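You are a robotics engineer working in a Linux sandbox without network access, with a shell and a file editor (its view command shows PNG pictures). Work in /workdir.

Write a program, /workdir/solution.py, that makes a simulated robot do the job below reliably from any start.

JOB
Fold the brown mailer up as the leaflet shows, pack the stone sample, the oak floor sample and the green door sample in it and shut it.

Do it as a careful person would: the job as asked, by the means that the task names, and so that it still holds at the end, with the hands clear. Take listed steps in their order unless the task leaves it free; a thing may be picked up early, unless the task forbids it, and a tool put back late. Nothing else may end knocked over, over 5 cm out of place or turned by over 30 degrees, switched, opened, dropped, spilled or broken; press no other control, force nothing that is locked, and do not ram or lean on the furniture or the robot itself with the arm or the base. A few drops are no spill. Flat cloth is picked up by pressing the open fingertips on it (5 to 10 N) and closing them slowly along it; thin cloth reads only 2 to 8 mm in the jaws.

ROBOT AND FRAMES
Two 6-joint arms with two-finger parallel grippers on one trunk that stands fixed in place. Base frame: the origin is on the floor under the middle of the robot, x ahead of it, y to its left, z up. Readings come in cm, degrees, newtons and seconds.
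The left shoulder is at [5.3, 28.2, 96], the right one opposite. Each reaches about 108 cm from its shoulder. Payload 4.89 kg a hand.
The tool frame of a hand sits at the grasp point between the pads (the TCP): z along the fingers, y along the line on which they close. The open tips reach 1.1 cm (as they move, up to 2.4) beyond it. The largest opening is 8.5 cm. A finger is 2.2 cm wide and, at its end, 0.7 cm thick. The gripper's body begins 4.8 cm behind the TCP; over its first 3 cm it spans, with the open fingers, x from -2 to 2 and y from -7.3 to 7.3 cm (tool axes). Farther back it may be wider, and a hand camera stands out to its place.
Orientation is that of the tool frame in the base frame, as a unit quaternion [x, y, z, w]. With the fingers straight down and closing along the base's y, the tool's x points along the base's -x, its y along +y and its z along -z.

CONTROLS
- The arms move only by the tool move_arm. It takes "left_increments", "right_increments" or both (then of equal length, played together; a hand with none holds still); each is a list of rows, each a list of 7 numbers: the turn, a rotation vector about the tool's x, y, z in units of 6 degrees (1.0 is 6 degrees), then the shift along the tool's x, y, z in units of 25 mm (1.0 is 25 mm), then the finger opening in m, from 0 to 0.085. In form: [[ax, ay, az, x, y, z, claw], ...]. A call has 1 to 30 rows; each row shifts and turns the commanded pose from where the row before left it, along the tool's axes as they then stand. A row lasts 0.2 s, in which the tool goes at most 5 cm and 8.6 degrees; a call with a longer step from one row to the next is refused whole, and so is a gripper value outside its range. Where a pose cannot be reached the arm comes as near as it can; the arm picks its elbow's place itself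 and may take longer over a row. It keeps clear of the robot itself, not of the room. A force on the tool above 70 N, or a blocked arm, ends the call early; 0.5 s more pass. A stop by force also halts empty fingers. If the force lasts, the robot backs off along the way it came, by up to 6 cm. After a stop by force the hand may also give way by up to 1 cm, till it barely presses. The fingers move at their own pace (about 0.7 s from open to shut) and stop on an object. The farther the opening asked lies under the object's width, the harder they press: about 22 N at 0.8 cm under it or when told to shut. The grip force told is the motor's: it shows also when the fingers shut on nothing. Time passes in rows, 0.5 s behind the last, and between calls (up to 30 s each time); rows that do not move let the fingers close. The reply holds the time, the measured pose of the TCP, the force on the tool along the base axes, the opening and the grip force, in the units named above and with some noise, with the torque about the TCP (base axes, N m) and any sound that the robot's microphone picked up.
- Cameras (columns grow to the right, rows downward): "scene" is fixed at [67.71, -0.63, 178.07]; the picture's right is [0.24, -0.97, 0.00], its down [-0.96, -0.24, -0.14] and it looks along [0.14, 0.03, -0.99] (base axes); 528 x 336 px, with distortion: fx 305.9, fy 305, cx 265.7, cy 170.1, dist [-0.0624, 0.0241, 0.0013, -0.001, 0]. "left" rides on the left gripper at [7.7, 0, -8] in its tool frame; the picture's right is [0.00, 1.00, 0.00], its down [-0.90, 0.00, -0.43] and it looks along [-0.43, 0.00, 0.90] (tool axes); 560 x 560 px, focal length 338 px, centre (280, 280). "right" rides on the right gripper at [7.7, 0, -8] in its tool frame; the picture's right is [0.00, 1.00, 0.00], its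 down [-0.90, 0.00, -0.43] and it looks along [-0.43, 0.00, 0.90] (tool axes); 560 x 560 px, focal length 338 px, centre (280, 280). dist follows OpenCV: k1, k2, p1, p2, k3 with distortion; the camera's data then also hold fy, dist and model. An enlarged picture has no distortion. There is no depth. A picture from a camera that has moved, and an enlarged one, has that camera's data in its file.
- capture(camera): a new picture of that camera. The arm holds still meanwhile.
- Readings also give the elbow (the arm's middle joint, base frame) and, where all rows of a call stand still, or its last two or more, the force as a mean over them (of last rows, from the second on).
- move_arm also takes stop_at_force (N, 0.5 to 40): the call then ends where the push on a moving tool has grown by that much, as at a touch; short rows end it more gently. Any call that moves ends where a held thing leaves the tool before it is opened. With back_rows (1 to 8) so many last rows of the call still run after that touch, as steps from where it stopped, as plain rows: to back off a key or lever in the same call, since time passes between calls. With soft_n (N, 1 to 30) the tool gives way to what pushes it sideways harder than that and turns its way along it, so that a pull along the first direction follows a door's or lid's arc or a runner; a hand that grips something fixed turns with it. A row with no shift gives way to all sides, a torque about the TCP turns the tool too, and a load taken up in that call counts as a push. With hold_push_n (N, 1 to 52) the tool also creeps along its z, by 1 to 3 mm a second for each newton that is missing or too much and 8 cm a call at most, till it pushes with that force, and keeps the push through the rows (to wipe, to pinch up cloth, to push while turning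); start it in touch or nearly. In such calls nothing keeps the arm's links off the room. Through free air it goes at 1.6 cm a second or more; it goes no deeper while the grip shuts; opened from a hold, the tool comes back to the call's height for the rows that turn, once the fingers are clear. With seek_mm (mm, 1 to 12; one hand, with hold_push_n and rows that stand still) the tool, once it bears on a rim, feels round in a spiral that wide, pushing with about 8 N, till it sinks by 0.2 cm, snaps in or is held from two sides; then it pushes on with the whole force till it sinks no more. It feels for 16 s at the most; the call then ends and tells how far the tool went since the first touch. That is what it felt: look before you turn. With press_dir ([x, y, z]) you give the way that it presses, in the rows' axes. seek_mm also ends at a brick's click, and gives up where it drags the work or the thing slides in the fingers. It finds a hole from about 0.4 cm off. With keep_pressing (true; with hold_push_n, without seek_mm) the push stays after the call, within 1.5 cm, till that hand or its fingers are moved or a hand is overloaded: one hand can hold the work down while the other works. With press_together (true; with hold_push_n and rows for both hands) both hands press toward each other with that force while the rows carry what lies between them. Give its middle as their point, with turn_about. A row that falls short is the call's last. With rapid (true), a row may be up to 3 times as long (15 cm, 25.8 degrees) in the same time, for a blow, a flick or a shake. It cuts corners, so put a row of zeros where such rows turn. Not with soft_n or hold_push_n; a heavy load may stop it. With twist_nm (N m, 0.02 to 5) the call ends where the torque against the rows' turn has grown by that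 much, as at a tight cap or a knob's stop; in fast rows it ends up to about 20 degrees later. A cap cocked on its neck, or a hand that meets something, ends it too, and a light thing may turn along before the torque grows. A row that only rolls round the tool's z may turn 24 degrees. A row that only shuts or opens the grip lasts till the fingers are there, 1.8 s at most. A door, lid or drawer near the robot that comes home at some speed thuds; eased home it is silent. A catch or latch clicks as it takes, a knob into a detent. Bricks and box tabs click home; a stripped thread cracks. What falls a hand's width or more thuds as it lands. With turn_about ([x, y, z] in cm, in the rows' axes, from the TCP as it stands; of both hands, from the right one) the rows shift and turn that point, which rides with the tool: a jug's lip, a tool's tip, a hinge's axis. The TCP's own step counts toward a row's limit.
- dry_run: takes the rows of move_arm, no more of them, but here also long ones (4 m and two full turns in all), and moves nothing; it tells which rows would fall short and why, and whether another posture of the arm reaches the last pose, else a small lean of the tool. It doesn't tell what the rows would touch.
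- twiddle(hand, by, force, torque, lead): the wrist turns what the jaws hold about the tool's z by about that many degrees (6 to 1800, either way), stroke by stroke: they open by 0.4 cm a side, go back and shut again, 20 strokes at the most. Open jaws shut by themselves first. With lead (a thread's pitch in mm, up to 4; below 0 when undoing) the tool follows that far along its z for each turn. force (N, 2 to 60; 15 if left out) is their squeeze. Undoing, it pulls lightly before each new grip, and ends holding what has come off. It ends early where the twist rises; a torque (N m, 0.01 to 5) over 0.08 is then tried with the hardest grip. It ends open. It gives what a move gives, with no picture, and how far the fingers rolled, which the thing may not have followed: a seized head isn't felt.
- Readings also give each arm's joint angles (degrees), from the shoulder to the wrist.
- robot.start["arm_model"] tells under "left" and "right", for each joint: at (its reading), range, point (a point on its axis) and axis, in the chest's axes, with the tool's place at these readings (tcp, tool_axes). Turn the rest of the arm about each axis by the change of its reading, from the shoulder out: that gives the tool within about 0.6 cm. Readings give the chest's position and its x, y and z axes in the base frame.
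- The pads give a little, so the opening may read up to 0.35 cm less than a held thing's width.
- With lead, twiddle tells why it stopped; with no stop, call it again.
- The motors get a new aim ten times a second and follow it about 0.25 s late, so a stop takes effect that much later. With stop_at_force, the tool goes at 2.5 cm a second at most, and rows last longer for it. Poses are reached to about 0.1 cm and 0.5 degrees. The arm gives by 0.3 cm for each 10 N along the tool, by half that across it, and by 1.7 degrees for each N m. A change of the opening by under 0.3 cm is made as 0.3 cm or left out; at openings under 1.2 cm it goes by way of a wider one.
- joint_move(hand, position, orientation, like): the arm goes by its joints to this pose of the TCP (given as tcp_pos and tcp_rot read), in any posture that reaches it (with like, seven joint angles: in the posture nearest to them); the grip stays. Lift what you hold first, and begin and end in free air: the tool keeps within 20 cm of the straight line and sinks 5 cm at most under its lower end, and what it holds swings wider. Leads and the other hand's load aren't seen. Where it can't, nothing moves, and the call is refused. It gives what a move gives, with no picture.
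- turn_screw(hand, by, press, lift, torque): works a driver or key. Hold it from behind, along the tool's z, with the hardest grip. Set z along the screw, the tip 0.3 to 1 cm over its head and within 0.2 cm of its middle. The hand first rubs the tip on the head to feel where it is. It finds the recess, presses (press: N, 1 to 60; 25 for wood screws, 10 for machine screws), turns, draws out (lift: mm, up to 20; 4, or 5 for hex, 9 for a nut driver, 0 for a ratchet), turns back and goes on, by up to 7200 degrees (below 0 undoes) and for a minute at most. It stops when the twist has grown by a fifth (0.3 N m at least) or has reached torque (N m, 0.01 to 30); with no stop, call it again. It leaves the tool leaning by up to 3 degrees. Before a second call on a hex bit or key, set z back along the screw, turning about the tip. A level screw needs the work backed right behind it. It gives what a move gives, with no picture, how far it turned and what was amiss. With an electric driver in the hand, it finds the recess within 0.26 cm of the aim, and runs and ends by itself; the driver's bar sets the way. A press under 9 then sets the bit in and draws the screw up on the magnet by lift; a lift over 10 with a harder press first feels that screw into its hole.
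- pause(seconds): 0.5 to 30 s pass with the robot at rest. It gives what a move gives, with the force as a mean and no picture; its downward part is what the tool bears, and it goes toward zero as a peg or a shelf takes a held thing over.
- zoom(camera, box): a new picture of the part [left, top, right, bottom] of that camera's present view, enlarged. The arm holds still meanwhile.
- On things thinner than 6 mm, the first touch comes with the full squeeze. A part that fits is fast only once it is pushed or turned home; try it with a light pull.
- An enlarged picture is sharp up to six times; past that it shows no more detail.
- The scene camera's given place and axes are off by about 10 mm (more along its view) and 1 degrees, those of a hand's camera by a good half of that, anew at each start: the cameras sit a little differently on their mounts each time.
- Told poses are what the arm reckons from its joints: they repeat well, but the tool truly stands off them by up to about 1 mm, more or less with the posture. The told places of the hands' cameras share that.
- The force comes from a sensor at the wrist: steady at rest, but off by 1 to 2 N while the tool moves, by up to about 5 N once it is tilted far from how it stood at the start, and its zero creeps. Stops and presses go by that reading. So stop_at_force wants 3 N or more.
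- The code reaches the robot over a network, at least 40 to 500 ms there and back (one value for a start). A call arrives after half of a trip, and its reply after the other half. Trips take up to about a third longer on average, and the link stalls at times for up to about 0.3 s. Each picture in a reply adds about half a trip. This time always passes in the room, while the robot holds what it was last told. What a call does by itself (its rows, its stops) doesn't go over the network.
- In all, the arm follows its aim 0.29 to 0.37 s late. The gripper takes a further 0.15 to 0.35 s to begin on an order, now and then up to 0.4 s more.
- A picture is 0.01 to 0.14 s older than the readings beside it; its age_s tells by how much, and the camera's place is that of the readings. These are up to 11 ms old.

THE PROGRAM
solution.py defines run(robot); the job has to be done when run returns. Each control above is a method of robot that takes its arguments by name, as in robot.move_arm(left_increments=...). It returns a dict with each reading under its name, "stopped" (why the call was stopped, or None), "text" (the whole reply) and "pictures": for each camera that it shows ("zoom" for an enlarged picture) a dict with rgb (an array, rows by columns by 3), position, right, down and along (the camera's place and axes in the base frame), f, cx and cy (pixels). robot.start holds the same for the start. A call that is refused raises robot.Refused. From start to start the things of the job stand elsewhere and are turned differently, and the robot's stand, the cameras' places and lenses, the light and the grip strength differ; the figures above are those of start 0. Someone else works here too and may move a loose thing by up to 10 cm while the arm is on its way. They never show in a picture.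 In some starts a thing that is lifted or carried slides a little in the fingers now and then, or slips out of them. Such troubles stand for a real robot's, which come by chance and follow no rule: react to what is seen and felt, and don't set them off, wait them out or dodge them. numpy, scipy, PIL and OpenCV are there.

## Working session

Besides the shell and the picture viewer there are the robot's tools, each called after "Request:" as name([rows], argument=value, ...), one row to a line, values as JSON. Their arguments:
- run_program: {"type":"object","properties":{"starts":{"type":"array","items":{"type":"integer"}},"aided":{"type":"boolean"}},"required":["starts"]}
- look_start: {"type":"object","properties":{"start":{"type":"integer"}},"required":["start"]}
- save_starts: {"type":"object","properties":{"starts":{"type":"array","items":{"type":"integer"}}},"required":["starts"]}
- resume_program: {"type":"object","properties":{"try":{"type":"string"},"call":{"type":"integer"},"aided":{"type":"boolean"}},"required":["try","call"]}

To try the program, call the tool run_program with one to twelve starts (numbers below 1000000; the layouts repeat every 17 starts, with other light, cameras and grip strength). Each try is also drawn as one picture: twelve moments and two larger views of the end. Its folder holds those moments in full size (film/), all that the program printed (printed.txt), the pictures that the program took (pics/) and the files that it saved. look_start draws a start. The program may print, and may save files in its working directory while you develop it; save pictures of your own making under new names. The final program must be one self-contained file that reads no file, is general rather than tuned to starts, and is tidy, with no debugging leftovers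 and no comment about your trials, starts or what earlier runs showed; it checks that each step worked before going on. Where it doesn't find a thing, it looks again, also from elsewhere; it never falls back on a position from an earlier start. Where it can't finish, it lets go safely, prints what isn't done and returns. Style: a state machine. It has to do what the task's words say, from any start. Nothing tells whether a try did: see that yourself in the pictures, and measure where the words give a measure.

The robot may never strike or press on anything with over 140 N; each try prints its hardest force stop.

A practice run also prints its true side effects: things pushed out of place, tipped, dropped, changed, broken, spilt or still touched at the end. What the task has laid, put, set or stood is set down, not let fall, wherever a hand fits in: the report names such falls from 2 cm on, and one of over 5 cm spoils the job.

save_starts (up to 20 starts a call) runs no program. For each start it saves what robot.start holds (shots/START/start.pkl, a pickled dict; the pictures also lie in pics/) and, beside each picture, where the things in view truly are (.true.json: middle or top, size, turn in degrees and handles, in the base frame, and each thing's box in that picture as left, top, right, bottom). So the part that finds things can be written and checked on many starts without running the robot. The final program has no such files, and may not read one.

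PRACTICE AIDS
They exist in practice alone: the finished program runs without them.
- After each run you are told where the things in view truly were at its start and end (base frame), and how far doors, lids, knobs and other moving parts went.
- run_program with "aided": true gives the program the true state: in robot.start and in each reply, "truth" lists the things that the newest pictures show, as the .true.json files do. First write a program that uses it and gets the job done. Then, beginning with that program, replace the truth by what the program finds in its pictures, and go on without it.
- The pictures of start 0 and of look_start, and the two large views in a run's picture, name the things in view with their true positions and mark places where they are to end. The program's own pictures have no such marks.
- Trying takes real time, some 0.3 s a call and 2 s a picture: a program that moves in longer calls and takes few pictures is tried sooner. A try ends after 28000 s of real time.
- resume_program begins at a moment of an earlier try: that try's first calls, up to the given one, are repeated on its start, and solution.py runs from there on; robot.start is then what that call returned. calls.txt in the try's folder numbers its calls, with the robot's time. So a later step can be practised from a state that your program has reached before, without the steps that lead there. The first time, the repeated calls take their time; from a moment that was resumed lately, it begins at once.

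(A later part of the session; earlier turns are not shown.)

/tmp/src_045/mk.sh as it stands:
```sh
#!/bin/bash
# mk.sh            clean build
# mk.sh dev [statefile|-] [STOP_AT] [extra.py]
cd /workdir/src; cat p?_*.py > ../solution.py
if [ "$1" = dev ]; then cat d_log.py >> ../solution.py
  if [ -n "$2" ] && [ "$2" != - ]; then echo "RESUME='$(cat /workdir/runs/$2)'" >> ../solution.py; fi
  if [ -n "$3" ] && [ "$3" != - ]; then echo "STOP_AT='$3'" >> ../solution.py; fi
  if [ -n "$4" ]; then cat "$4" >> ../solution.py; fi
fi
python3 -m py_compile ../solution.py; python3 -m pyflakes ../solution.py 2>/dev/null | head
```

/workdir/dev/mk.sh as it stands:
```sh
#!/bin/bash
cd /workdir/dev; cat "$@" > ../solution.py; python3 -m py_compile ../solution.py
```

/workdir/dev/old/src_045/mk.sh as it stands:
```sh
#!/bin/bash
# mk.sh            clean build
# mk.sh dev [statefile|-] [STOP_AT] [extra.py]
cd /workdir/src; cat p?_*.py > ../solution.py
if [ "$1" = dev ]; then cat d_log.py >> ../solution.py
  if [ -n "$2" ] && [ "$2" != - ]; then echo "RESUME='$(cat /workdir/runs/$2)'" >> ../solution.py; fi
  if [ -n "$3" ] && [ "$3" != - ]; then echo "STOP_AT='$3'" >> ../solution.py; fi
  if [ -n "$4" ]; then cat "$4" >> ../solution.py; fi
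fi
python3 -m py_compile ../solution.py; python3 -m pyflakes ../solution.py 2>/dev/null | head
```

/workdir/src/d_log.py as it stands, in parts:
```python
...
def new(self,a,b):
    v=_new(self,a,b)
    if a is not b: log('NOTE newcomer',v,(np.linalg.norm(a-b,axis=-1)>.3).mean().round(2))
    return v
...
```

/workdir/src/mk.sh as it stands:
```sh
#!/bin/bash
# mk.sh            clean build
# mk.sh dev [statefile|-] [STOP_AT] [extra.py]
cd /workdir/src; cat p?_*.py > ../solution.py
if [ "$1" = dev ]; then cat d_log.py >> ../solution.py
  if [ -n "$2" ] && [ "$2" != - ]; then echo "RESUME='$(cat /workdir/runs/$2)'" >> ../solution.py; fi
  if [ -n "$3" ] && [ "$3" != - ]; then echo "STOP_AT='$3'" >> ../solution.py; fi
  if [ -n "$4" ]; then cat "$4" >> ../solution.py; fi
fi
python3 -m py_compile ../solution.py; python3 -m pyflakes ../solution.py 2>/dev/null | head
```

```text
truly, at the start (base frame, cm): brown mailer middle [76.2, -2.9, 74.1], turned -113.0 degrees; stone sample middle [63.9, 22.8, 74.9], turned -173.0 degrees; brown mailer inside top [76.6, -3.1, 74.3], turned -113.0 degrees; oak floor sample middle [81.3, -29.1, 74.8], turned 57.0 degrees; green door sample middle [74.0, 27.2, 74.8], turned -114.0 degrees; brown mailer right front ear middle [63.0, -10.7, 74.1], turned to -0.0 degrees (shut 90.0, open 0.0); brown mailer right inner wall middle [68.6, -21.3, 74.1], turned to 0.0 degrees (shut 90.0, open 0.0); brown mailer right wall top middle [69.9, -18.2, 74.1], turned to 0.0 degrees (shut 90.0, open 0.0); brown mailer right outer wall middle [71.2, -14.9, 74.1], turned to 0.0 degrees (shut 90.0, open 0.0); brown mailer left front ear middle [72.5, 11.9, 74.1], turned to -0.0 degrees (shut 90.0, open 0.0); brown mailer front wall middle [67.7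, 0.6, 74.1], turned to 0.0 degrees (shut 90.0, open 0.0); brown mailer left inner wall middle [83.9, 15.4, 74.1], turned to 0.0 degrees (shut 90.0, open 0.0); brown mailer left wall top middle [82.6, 12.3, 74.1], turned to 0.0 degrees (shut 90.0, open 0.0); brown mailer left outer wall middle [81.2, 9.1, 74.1], turned to 0.0 degrees (shut 90.0, open 0.0); brown mailer right back ear middle [80.0, -17.8, 74.1], turned to 0.0 degrees (shut 90.0, open 0.0); brown mailer back wall middle [84.8, -6.5, 74.1], turned to -0.0 degrees (shut 90.0, open 0.0)
truly, at the end (base frame, cm): brown mailer middle [68.1, 3.2, 74.1], turned -86.0 degrees; brown mailer left wall top middle [67.5, 12.8, 80.4], turned to 92.6 degrees (shut 90.0, open 0.0); brown mailer left outer wall middle [67.5, 13.1, 77.3], turned to 89.6 degrees (shut 90.0, open 0.0); brown mailer left lid wing middle [67.6, 11.4, 77.9], turned to 103.3 degrees (shut 90.0, open 0.0); brown mailer left inner wall middle [67.6, 12.4, 77.3], turned to 86.8 degrees (shut 90.0, open 0.0); brown mailer right wall top middle [68.7, -6.3, 80.4], turned to 92.9 degrees (shut 90.0, open 0.0)
truly, parts that move: brown mailer right front ear turns from 90 (shut) to 0 (open) degrees: -0 at the start, -0 to 168.9 on the way, 89.5 at the end; brown mailer right inner wall turns from 90 (shut) to 0 (open) degrees: 0 at the start, 0 to 108.6 on the way, 86.5 at the end; brown mailer right wall top turns from 90 (shut) to 0 (open) degrees: 0 at the start, 0 to 99.3 on the way, 92.9 at the end; brown mailer right outer wall turns from 90 (shut) to 0 (open) degrees: 0 at the start, -0.3 to 90.4 on the way, 89.6 at the end; brown mailer left front ear turns from 90 (shut) to 0 (open) degrees: -0 at the start, -0 to 171.7 on the way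, 89.6 at the end; brown mailer front wall turns from 90 (shut) to 0 (open) degrees: 0 at the start, 0 to 107.3 on the way, 89.2 at the end; brown mailer left inner wall turns from 90 (shut) to 0 (open) degrees: 0 at the start, 0 to 108.4 on the way, 86.8 at the end; brown mailer left wall top turns from 90 (shut) to 0 (open) degrees: 0 at the start, 0 to 99.4 on the way, 92.6 at the end
The mailer is folded, packed and shut.

start 104: the program ran to its end; ended at 701 s after 385 calls; force stops 0; side effects: none; picture: runs/056_start104/film.png
truly, at the start (base frame, cm): brown mailer middle [74.0, 6.9, 74.1], turned -111.0 degrees; stone sample middle [89.3, 48.1, 74.9], turned 148.0 degrees; brown mailer inside top [74.4, 6.8, 74.3], turned -111.0 degrees; oak floor sample middle [68.1, -26.8, 74.8], turned -146.0 degrees; green door sample middle [72.6, 34.9, 74.8], turned -4.0 degrees; brown mailer right front ear middle [61.0, -1.2, 74.1], turned to -0.0 degrees (shut 90.0, open 0.0); brown mailer right inner wall middle [66.8, -11.7, 74.1], turned to 0.0 degrees (shut 90.0, open 0.0); brown mailer right wall top middle [68.0, -8.5, 74.1], turned to 0.0 degrees (shut 90.0, open 0.0); brown mailer right outer wall middle [69.3, -5.2, 74.1], turned to 0.0 degrees (shut 90.0, open 0.0); brown mailer front wall middle [65.4, 10.3, 74.1], turned to 0.0 degrees (shut 90.0, open 0.0); brown mailer right back ear middle [78.1, -7.8, 74.1], turned to 0.0 degrees (shut 90.0, open 0.0); brown mailer left front ear middle [69.9, 21.6, 74.1], turned to -0.0 degrees (shut 90.0, open 0.0); brown mailer back wall middle [82.7, 3.5, 74.1], turned to -0.0 degrees (shut 90.0, open 0.0); brown mailer right lid wing middle [87.3, -10.1, 74.1], turned to 0.0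 degrees (shut 90.0, open 0.0); brown mailer left inner wall middle [81.2, 25.5, 74.1], turned to 0.0 degrees (shut 90.0, open 0.0); brown mailer left wall top middle [80.0, 22.3, 74.1], turned to 0.0 degrees (shut 90.0, open 0.0)
truly, at the end (base frame, cm): brown mailer left wall top middle [67.7, 11.9, 80.4], turned to 90.9 degrees (shut 90.0, open 0.0); brown mailer left outer wall middle [67.7, 12.2, 77.3], turned to 89.6 degrees (shut 90.0, open 0.0); brown mailer right wall top middle [68.3, -7.1, 80.4], turned to 90.7 degrees (shut 90.0, open 0.0); brown mailer left inner wall middle [67.8, 11.5, 77.3], turned to 88.4 degrees (shut 90.0, open 0.0); brown mailer left lid wing middle [67.8, 10.5, 77.9], turned to 103.3 degrees (shut 90.0, open 0.0); brown mailer right outer wall middle [68.3, -7.5, 77.3], turned to 89.6 degrees (shut 90.0, open 0.0); brown mailer right inner wall middle [68.3, -6.8, 77.3], turned to 88.7 degrees (shut 90.0, open 0.0); brown mailer right lid wing middle [68.3, -6.0, 77.9], turned to 98.3 degrees (shut 90.0, open 0.0)
truly, parts that move: brown mailer right front ear turns from 90 (shut) to 0 (open) degrees: -0 at the start, -0 to 172 on the way, 89.5 at the end; brown mailer right inner wall turns from 90 (shut) to 0 (open) degrees: 0 at the start, 0 to 109.3 on the way, 88.7 at the end; brown mailer right wall top turns from 90 (shut) to 0 (open) degrees: 0 at the start, 0 to 99.3 on the way, 90.7 at the end; brown mailer right outer wall turns from 90 (shut) to 0 (open) degrees: 0 at the start, -0.2 to 90.4 on the way, 89.6 at the end; brown mailer front wall turns from 90 (shut) to 0 (open) degrees: 0 at the start, 0 to 108.6 on the way, 89.2 at the end; brown mailer right back ear turns from 90 (shut) to 0 (open) degrees: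 0 at the start, -78.9 to 162.5 on the way, 89.5 at the end; brown mailer left front ear turns from 90 (shut) to 0 (open) degrees: -0 at the start, -0 to 170.4 on the way, 89.9 at the end; brown mailer back wall turns from 90 (shut) to 0 (open) degrees: -0 at the start, -0 to 161.3 on the way, 91.1 at the end
The mailer is folded, packed and shut.

start 105: the program ran to its end; ended at 838 s after 451 calls; force stops 0; side effects: none; picture: runs/056_start105/film.png
truly, at the start (base frame, cm): brown mailer middle [78.9, -15.4, 74.1], turned 26.0 degrees; stone sample middle [64.4, 20.1, 74.9], turned 92.0 degrees; brown mailer inside top [78.8, -15.0, 74.3], turned 26.0 degrees; oak floor sample middle [85.8, -35.0, 74.8], turned -10.0 degrees; green door sample middle [89.7, 20.4, 74.8], turned -28.0 degrees; brown mailer left inner wall middle [61.0, -24.0, 74.1], turned to 0.0 degrees (shut 90.0, open 0.0); brown mailer left wall top middle [64.1, -22.5, 74.1], turned to 0.0 degrees (shut 90.0, open 0.0); brown mailer left outer wall middle [67.2, -21.0, 74.1], turned to 0.0 degrees (shut 90.0, open 0.0); brown mailer left front ear middle [71.9, -28.9, 74.1], turned to -0.0 degrees (shut 90.0, open 0.0); brown mailer left back ear middle [63.9, -12.4, 74.1], turned to 0.0 degrees (shut 90.0, open 0.0); brown mailer tuck flap middle [67.2, 9.2, 74.1], turned to -0.0 degrees (shut 90.0, open 0.0); brown mailer left lid wing middle [61.0, -3.4, 74.1], turned to 0.0 degrees (shut 90.0, open 0.0); brown mailer lid middle [71.0, 1.3, 74.1], turned to -0.0 degrees (shut 90.0, open 0.0); brown mailer front wall middle [82.9, -23.8, 74.1], turned to 0.0 degrees (shut 90.0, open 0.0); brown mailer back wall middle [74.9, -7.0, 74.1], turned to -0.0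 degrees (shut 90.0, open 0.0); brown mailer right lid wing middle [80.9, 6.1, 74.1], turned to 0.0 degrees (shut 90.0, open 0.0)
truly, at the end (base frame, cm): brown mailer left wall top middle [67.8, 12.2, 80.5], turned to 90.2 degrees (shut 90.0, open 0.0); brown mailer left outer wall middle [67.8, 12.5, 77.3], turned to 89.6 degrees (shut 90.0, open 0.0); brown mailer left inner wall middle [67.8, 11.8, 77.3], turned to 89.1 degrees (shut 90.0, open 0.0); brown mailer left lid wing middle [67.8, 10.8, 77.9], turned to 103.3 degrees (shut 90.0, open 0.0); brown mailer right wall top middle [68.1, -6.9, 80.4], turned to 93.0 degrees (shut 90.0, open 0.0); brown mailer right outer wall middle [68.1, -7.2, 77.3], turned to 89.6 degrees (shut 90.0, open 0.0)
truly, parts that move: brown mailer left inner wall turns from 90 (shut) to 0 (open) degrees: 0 at the start, 0 to 109.3 on the way, 89.1 at the end; brown mailer left wall top turns from 90 (shut) to 0 (open) degrees: 0 at the start, 0 to 99.2 on the way, 90.2 at the end; brown mailer left outer wall turns from 90 (shut) to 0 (open) degrees: 0 at the start, 0 to 90.4 on the way, 89.6 at the end; brown mailer left front ear turns from 90 (shut) to 0 (open) degrees: -0 at the start, -0 to 171.3 on the way, 89.7 at the end; brown mailer left back ear turns from 90 (shut) to 0 (open) degrees: 0 at the start, -78.9 to 162.6 on the way, 89.5 at the end; brown mailer tuck flap turns from 90 (shut) to 0 (open) degrees: -0 at the start, -2.5 to 115.5 on the way, 88.5 at the end; brown mailer left lid wing turns from 90 (shut) to 0 (open) degrees: 0 at the start, 0 to 172 on the way, 103.3 at the end; brown mailer lid turns from 90 (shut) to 0 (open) degrees: -0 at the start, -39.4 to 91.1 on the way, 91.1 at the end
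clear_table: stopped in row 2 (left hand): the held thing left the tool
pack: stopped in row 1 (left hand): the held thing left the tool
The mailer is folded, packed and shut.

start 106: the program ran to its end; ended at 575 s after 364 calls; force stops 0; side effects: none; picture: runs/056_start106/film.png
truly, at the start (base frame, cm): brown mailer middle [73.4, -2.8, 74.1], turned -80.0 degrees; stone sample middle [86.9, 33.2, 74.9], turned -132.0 degrees; brown mailer inside top [73.8, -2.7, 74.3], turned -80.0 degrees; oak floor sample middle [73.7, -37.6, 74.8], turned -30.0 degrees; green door sample middle [98.5, 25.0, 74.8], turned -62.0 degrees; brown mailer left inner wall middle [70.1, 16.9, 74.1], turned to 0.0 degrees (shut 90.0, open 0.0); brown mailer left wall top middle [70.7, 13.5, 74.1], turned to 0.0 degrees (shut 90.0, open 0.0); brown mailer left outer wall middle [71.3, 10.1, 74.1], turned to 0.0 degrees (shut 90.0, open 0.0); brown mailer right front ear middle [66.4, -16.4, 74.1], turned to -0.0 degrees (shut 90.0, open 0.0); brown mailer left front ear middle [62.3, 7.8, 74.1], turned to -0.0 degrees (shut 90.0, open 0.0); brown mailer left back ear middle [80.4, 10.8, 74.1], turned to 0.0 degrees (shut 90.0, open 0.0); brown mailer front wall middle [64.3, -4.3, 74.1], turned to 0.0 degrees (shut 90.0, open 0.0); brown mailer right outer wall middle [75.6, -15.6, 74.1], turned to 0.0 degrees (shut 90.0, open 0.0); brown mailer right wall top middle [76.2, -19.0, 74.1], turned to 0.0 degrees (shut 90.0, open 0.0); brown mailer right inner wall middle [76.8, -22.4, 74.1], turned to 0.0 degrees (shut 90.0, open 0.0); brown mailer left lid wing middle [89.9, 11.2, 74.1], turned to 0.0 degrees (shut 90.0, open 0.0)
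truly, at the end (base frame, cm): brown mailer middle [69.7, 3.4, 74.1], turned -84.0 degrees; brown mailer left wall top middle [68.7, 12.9, 80.4], turned to 93.5 degrees (shut 90.0, open 0.0); brown mailer left outer wall middle [68.7, 13.2, 77.3], turned to 89.6 degrees (shut 90.0, open 0.0); brown mailer left lid wing middle [68.9, 11.6, 77.9], turned to 103.3 degrees (shut 90.0, open 0.0); brown mailer left inner wall middle [68.8, 12.5, 77.3], turned to 85.8 degrees (shut 90.0, open 0.0); brown mailer right wall top middle [70.6, -6.0, 80.4], turned to 92.3 degrees (shut 90.0, open 0.0); brown mailer lid middle [69.7, 3.4, 80.2], turned to 91.1 degrees (shut 90.0, open 0.0); brown mailer right outer wall middle [70.6, -6.4, 77.3], turned to 89.6 degrees (shut 90.0, open 0.0)
truly, parts that move: brown mailer left inner wall turns from 90 (shut) to 0 (open) degrees: 0 at the start, 0 to 108.9 on the way, 85.8 at the end; brown mailer left wall top turns from 90 (shut) to 0 (open) degrees: 0 at the start, 0 to 99.2 on the way, 93.5 at the end; brown mailer left outer wall turns from 90 (shut) to 0 (open) degrees: 0 at the start, 0 to 90.5 on the way, 89.6 at the end; brown mailer right front ear turns from 90 (shut) to 0 (open) degrees: -0 at the start, -0 to 172 on the way, 89.5 at the end; brown mailer left front ear turns from 90 (shut) to 0 (open) degrees: -0 at the start, -0 to 170.5 on the way, 89.5 at the end; brown mailer left back ear turns from 90 (shut) to 0 (open) degrees: 0 at the start, -78.4 to 164.7 on the way, 89.5 at the end; brown mailer front wall turns from 90 (shut) to 0 (open) degrees: 0 at the start, 0 to 109.1 on the way, 89.2 at the end; brown mailer right outer wall turns from 90 (shut) to 0 (open) degrees: 0 at the start, -0.3 to 90.4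 on the way, 89.6 at the end
The mailer is folded, packed and shut.

start 107: the program ran to its end; ended at 702 s after 389 calls; force stops 0; side effects: none; picture: runs/056_start107/film.png
truly, at the start (base frame, cm): brown mailer middle [78.2, 18.2, 74.1], turned 160.0 degrees; stone sample middle [75.3, 43.5, 74.9], turned 95.0 degrees; brown mailer inside top [78.0, 17.8, 74.3], turned 160.0 degrees; oak floor sample middle [73.2, -31.2, 74.8], turned 78.0 degrees; green door sample middle [90.2, 41.8, 74.8], turned -17.0 degrees; brown mailer tuck flap middle [68.7, -7.3, 74.1], turned to -0.0 degrees (shut 90.0, open 0.0); brown mailer lid middle [71.7, 0.9, 74.1], turned to -0.0 degrees (shut 90.0, open 0.0); brown mailer left lid wing middle [82.1, -3.0, 74.1], turned to 0.0 degrees (shut 90.0, open 0.0); brown mailer right lid wing middle [61.4, 4.6, 74.1], turned to 0.0 degrees (shut 90.0, open 0.0); brown mailer back wall middle [74.9, 9.5, 74.1], turned to -0.0 degrees (shut 90.0, open 0.0); brown mailer right inner wall middle [59.5, 25.1, 74.1], turned to 0.0 degrees (shut 90.0, open 0.0); brown mailer left back ear middle [86.4, 5.3, 74.1], turned to 0.0 degrees (shut 90.0, open 0.0); brown mailer right front ear middle [69.9, 31.0, 74.1], turned to -0.0 degrees (shut 90.0, open 0.0); brown mailer right back ear middle [63.5, 13.8, 74.1], turned to 0.0 degrees (shut 90.0, open 0.0); brown mailer right wall top middle [62.7, 23.9, 74.1], turned to 0.0 degrees (shut 90.0, open 0.0); brown mailer right outer wall middle [66.0, 22.7, 74.1], turned to 0.0 degrees (shut 90.0, open 0.0)
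truly, at the end (base frame, cm): brown mailer left wall top middle [68.2, 12.4, 80.4], turned to 93.5 degrees (shut 90.0, open 0.0); brown mailer left outer wall middle [68.1, 12.7, 77.3], turned to 89.6 degrees (shut 90.0, open 0.0); brown mailer left lid wing middle [68.2, 11.1, 77.9], turned to 103.3 degrees (shut 90.0, open 0.0); brown mailer left inner wall middle [68.2, 12.0, 77.3], turned to 85.8 degrees (shut 90.0, open 0.0); brown mailer right wall top middle [68.4, -6.6, 80.4], turned to 92.9 degrees (shut 90.0, open 0.0)
truly, parts that move: brown mailer tuck flap turns from 90 (shut) to 0 (open) degrees: -0 at the start, -3.1 to 114.4 on the way, 88.4 at the end; brown mailer lid turns from 90 (shut) to 0 (open) degrees: -0 at the start, -39.7 to 91.2 on the way, 91.1 at the end; brown mailer left lid wing turns from 90 (shut) to 0 (open) degrees: 0 at the start, -0.1 to 172 on the way, 103.3 at the end; brown mailer right lid wing turns from 90 (shut) to 0 (open) degrees: 0 at the start, -0.4 to 172 on the way, 98.3 at the end; brown mailer back wall turns from 90 (shut) to 0 (open) degrees: -0 at the start, -0 to 161.5 on the way, 91.1 at the end; brown mailer right inner wall turns from 90 (shut) to 0 (open) degrees: 0 at the start, 0 to 109.2 on the way, 86.4 at the end; brown mailer left back ear turns from 90 (shut) to 0 (open) degrees: 0 at the start, -78.9 to 162.8 on the way, 89.5 at the end; brown mailer right front ear turns from 90 (shut) to 0 (open) degrees: -0 at the start, -0 to 170.5 on the way, 89.5 at the end
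clear_table: the oak floor sample is not where it was
The mailer is folded, packed and shut.

start 108: the program ran to its end; ended at 605 s after 373 calls; force stops 0; side effects: none; picture: runs/056_start108/film.png
truly, at the start (base frame, cm): brown mailer middle [77.6, 9.9, 74.1], turned -136.0 degrees; stone sample middle [73.2, 28.3, 74.9], turned -165.0 degrees; brown mailer inside top [77.9, 9.6, 74.3], turned -136.0 degrees; oak floor sample middle [80.9, -30.9, 74.8], turned 96.0 degrees; green door sample middle [82.4, 40.7, 74.8], turned 27.0 degrees; brown mailer right inner wall middle [63.2, -4.0, 74.1], turned to 0.0 degrees (shut 90.0, open 0.0); brown mailer right wall top middle [65.7, -1.6, 74.1], turned to 0.0 degrees (shut 90.0, open 0.0); brown mailer right outer wall middle [68.2, 0.8, 74.1], turned to 0.0 degrees (shut 90.0, open 0.0); brown mailer right front ear middle [62.4, 7.9, 74.1], turned to -0.0 degrees (shut 90.0, open 0.0); brown mailer right back ear middle [75.1, -5.2, 74.1], turned to 0.0 degrees (shut 90.0, open 0.0); brown mailer right lid wing middle [82.5, -11.2, 74.1], turned to 0.0 degrees (shut 90.0, open 0.0); brown mailer front wall middle [71.1, 16.5, 74.1], turned to 0.0 degrees (shut 90.0, open 0.0); brown mailer left front ear middle [80.0, 24.9, 74.1], turned to -0.0 degrees (shut 90.0, open 0.0); brown mailer back wall middle [84.0, 3.1, 74.1], turned to -0.0 degrees (shut 90.0, open 0.0); brown mailer lid middle [90.4, -3.4, 74.1], turned to -0.0 degrees (shut 90.0, open 0.0); brown mailer left outer wall middle [86.9, 18.9, 74.1], turned to 0.0 degrees (shut 90.0, open 0.0)
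truly, at the end (base frame, cm): brown mailer left wall top middle [67.5, 12.7, 80.4], turned to 92.1 degrees (shut 90.0, open 0.0); brown mailer left outer wall middle [67.5, 13.1, 77.3], turned to 89.6 degrees (shut 90.0, open 0.0); brown mailer left lid wing middle [67.6, 11.4, 77.9], turned to 103.3 degrees (shut 90.0, open 0.0); brown mailer left inner wall middle [67.6, 12.3, 77.3], turned to 87.3 degrees (shut 90.0, open 0.0); brown mailer right wall top middle [68.6, -6.3, 80.4], turned to 92.9 degrees (shut 90.0, open 0.0)
truly, parts that move: brown mailer right inner wall turns from 90 (shut) to 0 (open) degrees: 0 at the start, 0 to 110.6 on the way, 86.4 at the end; brown mailer right wall top turns from 90 (shut) to 0 (open) degrees: 0 at the start, 0 to 99.3 on the way, 92.9 at the end; brown mailer right outer wall turns from 90 (shut) to 0 (open) degrees: 0 at the start, -0.2 to 90.4 on the way, 89.6 at the end; brown mailer right front ear turns from 90 (shut) to 0 (open) degrees: -0 at the start, -0 to 171.8 on the way, 89.5 at the end; brown mailer right back ear turns from 90 (shut) to 0 (open) degrees: 0 at the start, -78.9 to 163.9 on the way, 89.5 at the end; brown mailer right lid wing turns from 90 (shut) to 0 (open) degrees: 0 at the start, -0.7 to 172 on the way, 97.6 at the end; brown mailer front wall turns from 90 (shut) to 0 (open) degrees: 0 at the start, 0 to 107.8 on the way, 89.2 at the end; brown mailer left front ear turns from 90 (shut) to 0 (open) degrees: -0 at the start, -0 to 171.6 on the way, 89.6 at the end
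The mailer is folded, packed and shut.

start 109: the program ran to its end; ended at 695 s after 365 calls; force stops 0; side effects: none; picture: runs/056_start109/film.png
truly, at the start (base frame, cm): brown mailer middle [75.1, 7.2, 74.1], turned -101.0 degrees; stone sample middle [95.7, 27.4, 74.9], turned 147.0 degrees; brown mailer inside top [75.5, 7.1, 74.3], turned -101.0 degrees; oak floor sample middle [82.5, -25.5, 74.8], turned 154.0 degrees; green door sample middle [91.5, 46.0, 74.8], turned 167.0 degrees; brown mailer left front ear middle [68.6, 21.0, 74.1], turned to -0.0 degrees (shut 90.0, open 0.0); brown mailer right front ear middle [63.7, -3.0, 74.1], turned to -0.0 degrees (shut 90.0, open 0.0); brown mailer left inner wall middle [79.1, 26.7, 74.1], turned to 0.0 degrees (shut 90.0, open 0.0); brown mailer right inner wall middle [71.1, -12.3, 74.1], turned to 0.0 degrees (shut 90.0, open 0.0); brown mailer left wall top middle [78.4, 23.4, 74.1], turned to 0.0 degrees (shut 90.0, open 0.0); brown mailer right wall top middle [71.8, -9.0, 74.1], turned to 0.0 degrees (shut 90.0, open 0.0); brown mailer right outer wall middle [72.5, -5.5, 74.1], turned to 0.0 degrees (shut 90.0, open 0.0); brown mailer left outer wall middle [77.7, 19.9, 74.1], turned to 0.0 degrees (shut 90.0, open 0.0); brown mailer front wall middle [66.0, 9.0, 74.1], turned to 0.0 degrees (shut 90.0, open 0.0); brown mailer right back ear middle [81.7, -6.6, 74.1], turned to 0.0 degrees (shut 90.0, open 0.0); brown mailer left back ear middle [86.5, 17.4, 74.1], turned to 0.0 degrees (shut 90.0, open 0.0)
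truly, at the end (base frame, cm): brown mailer middle [69.2, 3.2, 74.1], turned -85.0 degrees; brown mailer left wall top middle [68.4, 12.7, 80.4], turned to 91.0 degrees (shut 90.0, open 0.0); brown mailer left outer wall middle [68.4, 13.0, 77.3], turned to 89.6 degrees (shut 90.0, open 0.0); brown mailer left inner wall middle [68.5, 12.3, 77.3], turned to 88.3 degrees (shut 90.0, open 0.0); brown mailer left lid wing middle [68.6, 11.4, 77.9], turned to 103.3 degrees (shut 90.0, open 0.0); brown mailer right wall top middle [70.0, -6.3, 80.4], turned to 92.9 degrees (shut 90.0, open 0.0); brown mailer lid middle [69.3, 3.2, 80.2], turned to 91.1 degrees (shut 90.0, open 0.0); brown mailer right outer wall middle [70.0, -6.6, 77.3], turned to 89.6 degrees (shut 90.0, open 0.0); brown mailer right inner wall middle [70.0, -5.9, 77.3], turned to 86.5 degrees (shut 90.0, open 0.0); brown mailer right lid wing middle [69.9, -5.1, 77.9], turned to 98.9 degrees (shut 90.0, open 0.0)
truly, parts that move: brown mailer left front ear turns from 90 (shut) to 0 (open) degrees: -0 at the start, -0 to 170.5 on the way, 89.9 at the end; brown mailer right front ear turns from 90 (shut) to 0 (open) degrees: -0 at the start, -0 to 170.5 on the way, 90 at the end; brown mailer left inner wall turns from 90 (shut) to 0 (open) degrees: 0 at the start, 0 to 108.8 on the way, 88.3 at the end; brown mailer right inner wall turns from 90 (shut) to 0 (open) degrees: 0 at the start, 0 to 109.1 on the way, 86.5 at the end; brown mailer left wall top turns from 90 (shut) to 0 (open) degrees: 0 at the start, 0 to 99.1 on the way, 91 at the end; brown mailer right wall top turns from 90 (shut) to 0 (open) degrees: 0 at the start, 0 to 99.1 on the way, 92.9 at the end; brown mailer right outer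 wall turns from 90 (shut) to 0 (open) degrees: 0 at the start, -0.2 to 90.4 on the way, 89.6 at the end; brown mailer left outer wall turns from 90 (shut) to 0 (open) degrees: 0 at the start, 0 to 90.4 on the way, 89.6 at the end
The mailer is folded, packed and shut.

start 110: the program ran to its end; ended at 643 s after 390 calls; force stops 0; side effects: none; picture: runs/056_start110/film.png
truly, at the start (base frame, cm): brown mailer middle [82.9, 4.2, 74.1], turned 140.0 degrees; stone sample middle [75.4, 36.4, 74.9], turned -27.0 degrees; brown mailer inside top [82.6, 3.9, 74.3], turned 140.0 degrees; oak floor sample middle [78.4, -30.6, 74.8], turned -3.0 degrees; green door sample middle [94.4, 37.8, 74.8], turned 28.0 degrees; brown mailer tuck flap middle [65.4, -16.7, 74.1], turned to -0.0 degrees (shut 90.0, open 0.0); brown mailer right inner wall middle [67.6, 16.9, 74.1], turned to 0.0 degrees (shut 90.0, open 0.0); brown mailer right wall top middle [70.2, 14.7, 74.1], turned to 0.0 degrees (shut 90.0, open 0.0); brown mailer right lid wing middle [62.5, -3.0, 74.1], turned to 0.0 degrees (shut 90.0, open 0.0); brown mailer right front ear middle [79.4, 19.0, 74.1], turned to -0.0 degrees (shut 90.0, open 0.0); brown mailer lid middle [71.0, -10.0, 74.1], turned to -0.0 degrees (shut 90.0, open 0.0); brown mailer right outer wall middle [72.9, 12.5, 74.1], turned to 0.0 degrees (shut 90.0, open 0.0); brown mailer right back ear middle [67.6, 5.0, 74.1], turned to 0.0 degrees (shut 90.0, open 0.0); brown mailer left lid wing middle [79.4, -17.1, 74.1], turned to 0.0 degrees (shut 90.0, open 0.0); brown mailer back wall middle [76.9, -3.0, 74.1], turned to -0.0 degrees (shut 90.0, open 0.0); brown mailer front wall middle [88.8, 11.3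, 74.1], turned to 0.0 degrees (shut 90.0, open 0.0)
truly, at the end (base frame, cm): brown mailer left wall top middle [67.8, 12.7, 80.4], turned to 93.3 degrees (shut 90.0, open 0.0); brown mailer left outer wall middle [67.8, 13.0, 77.3], turned to 89.6 degrees (shut 90.0, open 0.0); brown mailer left lid wing middle [68.0, 11.3, 77.9], turned to 103.3 degrees (shut 90.0, open 0.0); brown mailer left inner wall middle [67.9, 12.3, 77.3], turned to 86.0 degrees (shut 90.0, open 0.0); brown mailer right wall top middle [69.7, -6.3, 80.5], turned to 90.3 degrees (shut 90.0, open 0.0); brown mailer lid middle [68.8, 3.2, 80.2], turned to 91.2 degrees (shut 90.0, open 0.0); brown mailer right outer wall middle [69.7, -6.6, 77.3], turned to 89.6 degrees (shut 90.0, open 0.0); brown mailer right inner wall middle [69.7, -5.9, 77.3], turned to 89.1 degrees (shut 90.0, open 0.0); brown mailer right lid wing middle [69.6, -5.1, 77.9], turned to 98.1 degrees (shut 90.0, open 0.0)
truly, parts that move: brown mailer tuck flap turns from 90 (shut) to 0 (open) degrees: -0 at the start, -2.5 to 114.7 on the way, 88.4 at the end; brown mailer right inner wall turns from 90 (shut) to 0 (open) degrees: 0 at the start, 0 to 110.2 on the way, 89.1 at the end; brown mailer right wall top turns from 90 (shut) to 0 (open) degrees: 0 at the start, 0 to 99.2 on the way, 90.3 at the end; brown mailer right lid wing turns from 90 (shut) to 0 (open) degrees: 0 at the start, -0.1 to 172 on the way, 98.1 at the end; brown mailer right front ear turns from 90 (shut) to 0 (open) degrees: -0 at the start, -0 to 170.3 on the way, 89.5 at the end; brown mailer lid turns from 90 (shut) to 0 (open) degrees: -0 at the start, -39.9 to 91.2 on the way, 91.2 at the end; brown mailer right outer wall turns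 from 90 (shut) to 0 (open) degrees: 0 at the start, -0.3 to 90.4 on the way, 89.6 at the end; brown mailer right back ear turns from 90 (shut) to 0 (open) degrees: 0 at the start, -78.4 to 160.7 on the way, 89.5 at the end
clear_table: the oak floor sample is not where it was
The mailer is folded, packed and shut.

start 111: the program ran to its end; ended at 789 s after 408 calls; force stops 0; side effects: none; picture: runs/056_start111/film.png
truly, at the start (base frame, cm): brown mailer middle [81.7, 1.7, 74.1], turned 145.0 degrees; stone sample middle [65.1, 29.6, 74.9], turned 36.0 degrees; brown mailer inside top [81.5, 1.4, 74.3], turned 145.0 degrees; oak floor sample middle [85.9, -32.7, 74.8], turned 92.0 degrees; green door sample middle [83.4, 27.9, 74.8], turned -105.0 degrees; brown mailer tuck flap middle [66.3, -20.7, 74.1], turned to -0.0 degrees (shut 90.0, open 0.0); brown mailer right lid wing middle [62.1, -7.3, 74.1], turned to 0.0 degrees (shut 90.0, open 0.0); brown mailer lid middle [71.2, -13.5, 74.1], turned to -0.0 degrees (shut 90.0, open 0.0); brown mailer left lid wing middle [80.3, -19.8, 74.1], turned to 0.0 degrees (shut 90.0, open 0.0); brown mailer right inner wall middle [65.3, 13.0, 74.1], turned to 0.0 degrees (shut 90.0, open 0.0); brown mailer right back ear middle [66.4, 1.1, 74.1], turned to 0.0 degrees (shut 90.0, open 0.0); brown mailer right front ear middle [76.8, 16.2, 74.1], turned to -0.0 degrees (shut 90.0, open 0.0); brown mailer back wall middle [76.4, -6.0, 74.1], turned to -0.0 degrees (shut 90.0, open 0.0); brown mailer right wall top middle [68.1, 11.0, 74.1], turned to 0.0 degrees (shut 90.0, open 0.0); brown mailer right outer wall middle [71.0, 9.1, 74.1], turned to 0.0 degrees (shut 90.0, open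 0.0); brown mailer left back ear middle [86.6, -12.8, 74.1], turned to 0.0 degrees (shut 90.0, open 0.0)
truly, at the end (base frame, cm): brown mailer middle [67.2, 3.5, 74.1], turned -89.0 degrees; brown mailer left wall top middle [67.0, 14.6, 80.6], turned to 42.6 degrees (shut 90.0, open 0.0); brown mailer left inner wall middle [67.0, 11.5, 79.9], turned to 78.5 degrees (shut 90.0, open 0.0); brown mailer left front ear middle [63.4, 13.1, 77.3], turned to 87.9 degrees (shut 90.0, open 0.0); brown mailer left lid wing middle [67.0, 10.0, 79.8], turned to 162.7 degrees (shut 90.0, open 0.0); brown mailer left outer wall middle [67.0, 14.1, 77.2], turned to 76.8 degrees (shut 90.0, open 0.0); brown mailer right wall top middle [67.4, -6.0, 80.4], turned to 91.3 degrees (shut 90.0, open 0.0); brown mailer lid middle [67.2, 3.5, 80.5], turned to 88.7 degrees (shut 90.0, open 0.0)
truly, parts that move: brown mailer tuck flap turns from 90 (shut) to 0 (open) degrees: -0 at the start, -2.3 to 110.7 on the way, 90.6 at the end; brown mailer right lid wing turns from 90 (shut) to 0 (open) degrees: 0 at the start, -0.1 to 172 on the way, 98.4 at the end; brown mailer lid turns from 90 (shut) to 0 (open) degrees: -0 at the start, -40.1 to 88.8 on the way, 88.7 at the end; brown mailer left lid wing turns from 90 (shut) to 0 (open) degrees: 0 at the start, -0.4 to 172 on the way, 162.7 at the end; brown mailer right inner wall turns from 90 (shut) to 0 (open) degrees: 0 at the start, 0 to 109.5 on the way, 88 at the end; brown mailer right back ear turns from 90 (shut) to 0 (open) degrees: 0 at the start, -78.1 to 161.6 on the way, 89.7 at the end; brown mailer right front ear turns from 90 (shut) to 0 (open) degrees: -0 at the start, -0 to 172 on the way, 89.8 at the end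; brown mailer back wall turns from 90 (shut) to 0 (open) degrees: -0 at the start, -0 to 161 on the way, 91.2 at the end
side_wall: stopped in row 4 (left hand): the held thing left the tool
shut: the lid does not go right down
The mailer is folded, packed and shut.
```

```bash
cd /workdir; ls runs/056_start111; ls runs/056_start111/pics | wc -l; cat runs/056_start111/printed.txt; sed -n 1,5p runs/056_start111/calls.txt | cut -c1-250; wc -l runs/056_start111/calls.txt; md5sum solution.py
```

```text
calls.txt
film
film.png
pics
printed.txt
solution.py
280
side_wall: stopped in row 4 (left hand): the held thing left the tool
shut: the lid does not go right down
The mailer is folded, packed and shut.
1 0.2 s capture
2 2.4 s move_arm
3 2.8 s capture
4 3.4 s capture
5 7.5 s move_arm
408 runs/056_start111/calls.txt
0cee8a75c49e84eb26f7b48c890d8b31  solution.py
```

View /workdir/runs/056_start111/film.png

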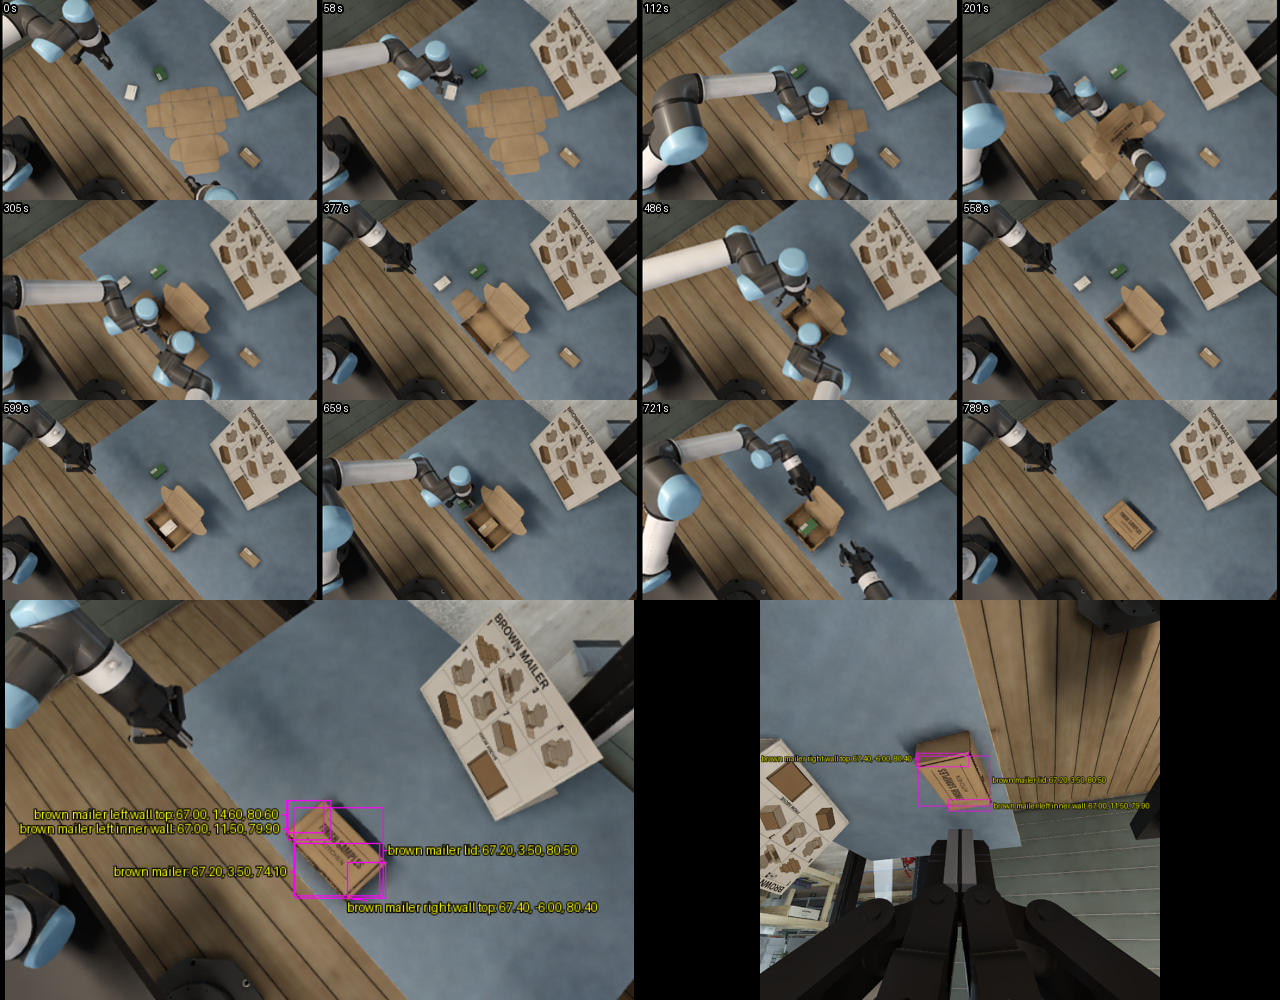

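```bash
cd /workdir/runs/056_start111; awk '{printf "%s:%s%s ", $1,$2,substr($4,1,1)} NR%20==0{print ""}' calls.txt | sed -n 9,16p; ls pics | grep png | tr '\n' ' ' | cut -c1-2400; ls film
```

```text
161:281.7m 162:286.5m 163:289.3p 164:292.4m 165:296.6m 166:300.0m 167:304.7m 168:307.6p 169:310.0m 170:312.8m 171:316.4m 172:318.8m 173:319.2c 174:319.7c 175:320.2c 176:321.0c 177:321.6c 178:322.1c 179:325.9m 180:328.6m 
181:330.4m 182:332.7m 183:333.0c 184:333.7c 185:337.4m 186:340.8m 187:345.5m 188:348.3p 189:351.3m 190:354.6m 191:357.9m 192:362.6m 193:365.5p 194:367.9m 195:370.7m 196:374.5m 197:377.2m 198:377.5c 199:378.0c 200:378.5c 
201:379.2c 202:379.7c 203:380.3c 204:384.1m 205:386.9m 206:389.1m 207:391.4m 208:391.7c 209:392.2c 210:396.1m 211:398.8m 212:400.6m 213:405.0m 214:407.9m 215:409.5m 216:411.7m 217:414.3m 218:417.7m 219:419.5m 220:421.3m 
221:422.9m 222:426.0m 223:428.2m 224:430.0m 225:431.4m 226:433.8m 227:435.3m 228:437.1m 229:440.1m 230:443.2m 231:445.6m 232:446.0c 233:446.6c 234:447.2c 235:448.1c 236:448.6c 237:449.1c 238:453.1m 239:456.0m 240:458.0m 
241:459.4m 242:459.8c 243:460.3c 244:464.3m 245:465.9m 246:468.1m 247:470.8m 248:474.2m 249:476.2m 250:478.5m 251:480.8m 252:484.0m 253:486.4m 254:489.4m 255:492.5m 256:492.9c 257:493.5c 258:494.0c 259:498.0m 260:500.7m 
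261:502.7m 262:504.0m 263:504.3c 264:504.8c 265:509.0m 266:512.0m 267:515.7m 268:518.2m 269:520.0m 270:521.1m 271:523.4m 272:524.9m 273:527.9m 274:530.2m 275:532.5m 276:534.9m 277:537.6m 278:539.0m 279:541.5m 280:544.0m 
281:545.4m 282:547.3m 283:550.4m 284:553.4m 285:556.1m 286:556.4c 287:557.0c 288:557.5c 289:558.5c 290:559.1c 291:559.6c 292:560.3c 293:560.9d 294:564.7m 295:565.1c 296:567.1m 297:567.4c 298:569.9m 299:570.2c 300:573.0m 
301:574.5m 302:576.9m 303:577.2c 304:577.7c 305:581.2m 306:585.0m 307:587.3m 308:589.4m 309:591.4m 310:594.3m 311:597.3m 312:597.6c 313:598.1c 314:598.6c 315:599.4c 316:600.0d 317:606.0m 318:606.3c 319:608.4m 320:608.7c 
000_left.png 000_right.png 000_scene.png 001_scene.png 003_left.png 004_right.png 007_left.png 008_right.png 010_left.png 012_right.png 014_scene.png 015_left.png 016_right.png 017_scene.png 018_left.png 019_right.png 020_scene.png 021_scene.png 025_left.png 027_left.png 030_left.png 042_scene.png 043_left.png 044_right.png 045_scene.png 046_scene.png 050_left.png 052_left.png 055_left.png 066_scene.png 067_left.png 068_right.png 069_scene.png 070_scene.png 071_left.png 072_right.png 077_scene.png 083_scene.png 084_left.png 085_right.png 090_scene.png 096_scene.png 097_left.png 098_right.png 103_scene.png 109_scene.png 110_left.png 111_right.png 116_scene.png 122_scene.png 123_left.png 124_right.png 125_scene.png 126_left.png 127_right.png 132_scene.png 133_right.png 158_scene.png 159_left.png 160_right.png 161_scene.png 162_left.png 163_right.png 169_scene.png 170_right.png 177_scene.png 178_left.png 179_right.png 184_scene.png 185_right.png 201_scene.png 202_left.png 203_right.png 204_scene.png 205_left.png 206_right.png 211_scene.png 212_left.png 228_scene.png 229_left.png 230_right.png 231_scene.png 232_left.png 233_right.png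 238_scene.png 239_right.png 264_scene.png 265_left.png 266_right.png 267_scene.png 268_left.png 269_right.png 274_scene.png 275_left.png 289_scene.png 290_left.png 291_right.png 296_scene.png 297_left.png 320_scene.png 321_left.png 322_right.png 323_scene.png 324_left.png 325_right.png 326_scene.png 329_left.png 331_left.png 333_left.png 337_scene.png 338_right.png 346_scene.png 347_left.png 348_right.png 349_scene.png 352_right.png 354_right.png 356_right.png 360_scene.png 361_left.png 369_scene.png 370_left.png 371_right.png 372_scene.png 375_left.png 377_left.png 379_left.png 383_scene.png 384_right.png 392_scene.png 393_left.png 394_right.png 396_scene.png 397_right.png 434_scene.png 435_left.png 436_right.png 442_scene.png 443_left.png 444_right.png 
00_0s.png
01_58s.png
02_112s.png
03_201s.png
04_305s.png
05_377s.png
06_486s.png
07_558s.png
08_599s.png
09_659s.png
10_721s.png
11_789s.png
```

```bash
cd /workdir; src/mk.sh dev - pack; cd runs/056_start111/pics; python3 - <<'E'
from PIL import Image
ims=[Image.open(f) for f in ['264_scene.png','265_left.png','266_right.png','320_scene.png','321_left.png','322_right.png']]
W=Image.new('RGB',(1500,1000))
for i,im in enumerate(ims):
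    if im.size[0]==528: im=im.crop((190,110,370,290))
    else: im=im.crop((130,30,430,330))
    W.paste(im.resize((500,500),Image.LANCZOS),(i%3*500,i//3*500))
W.save('/workdir/dev/a111.png')
E
```

```text
(no output)
```

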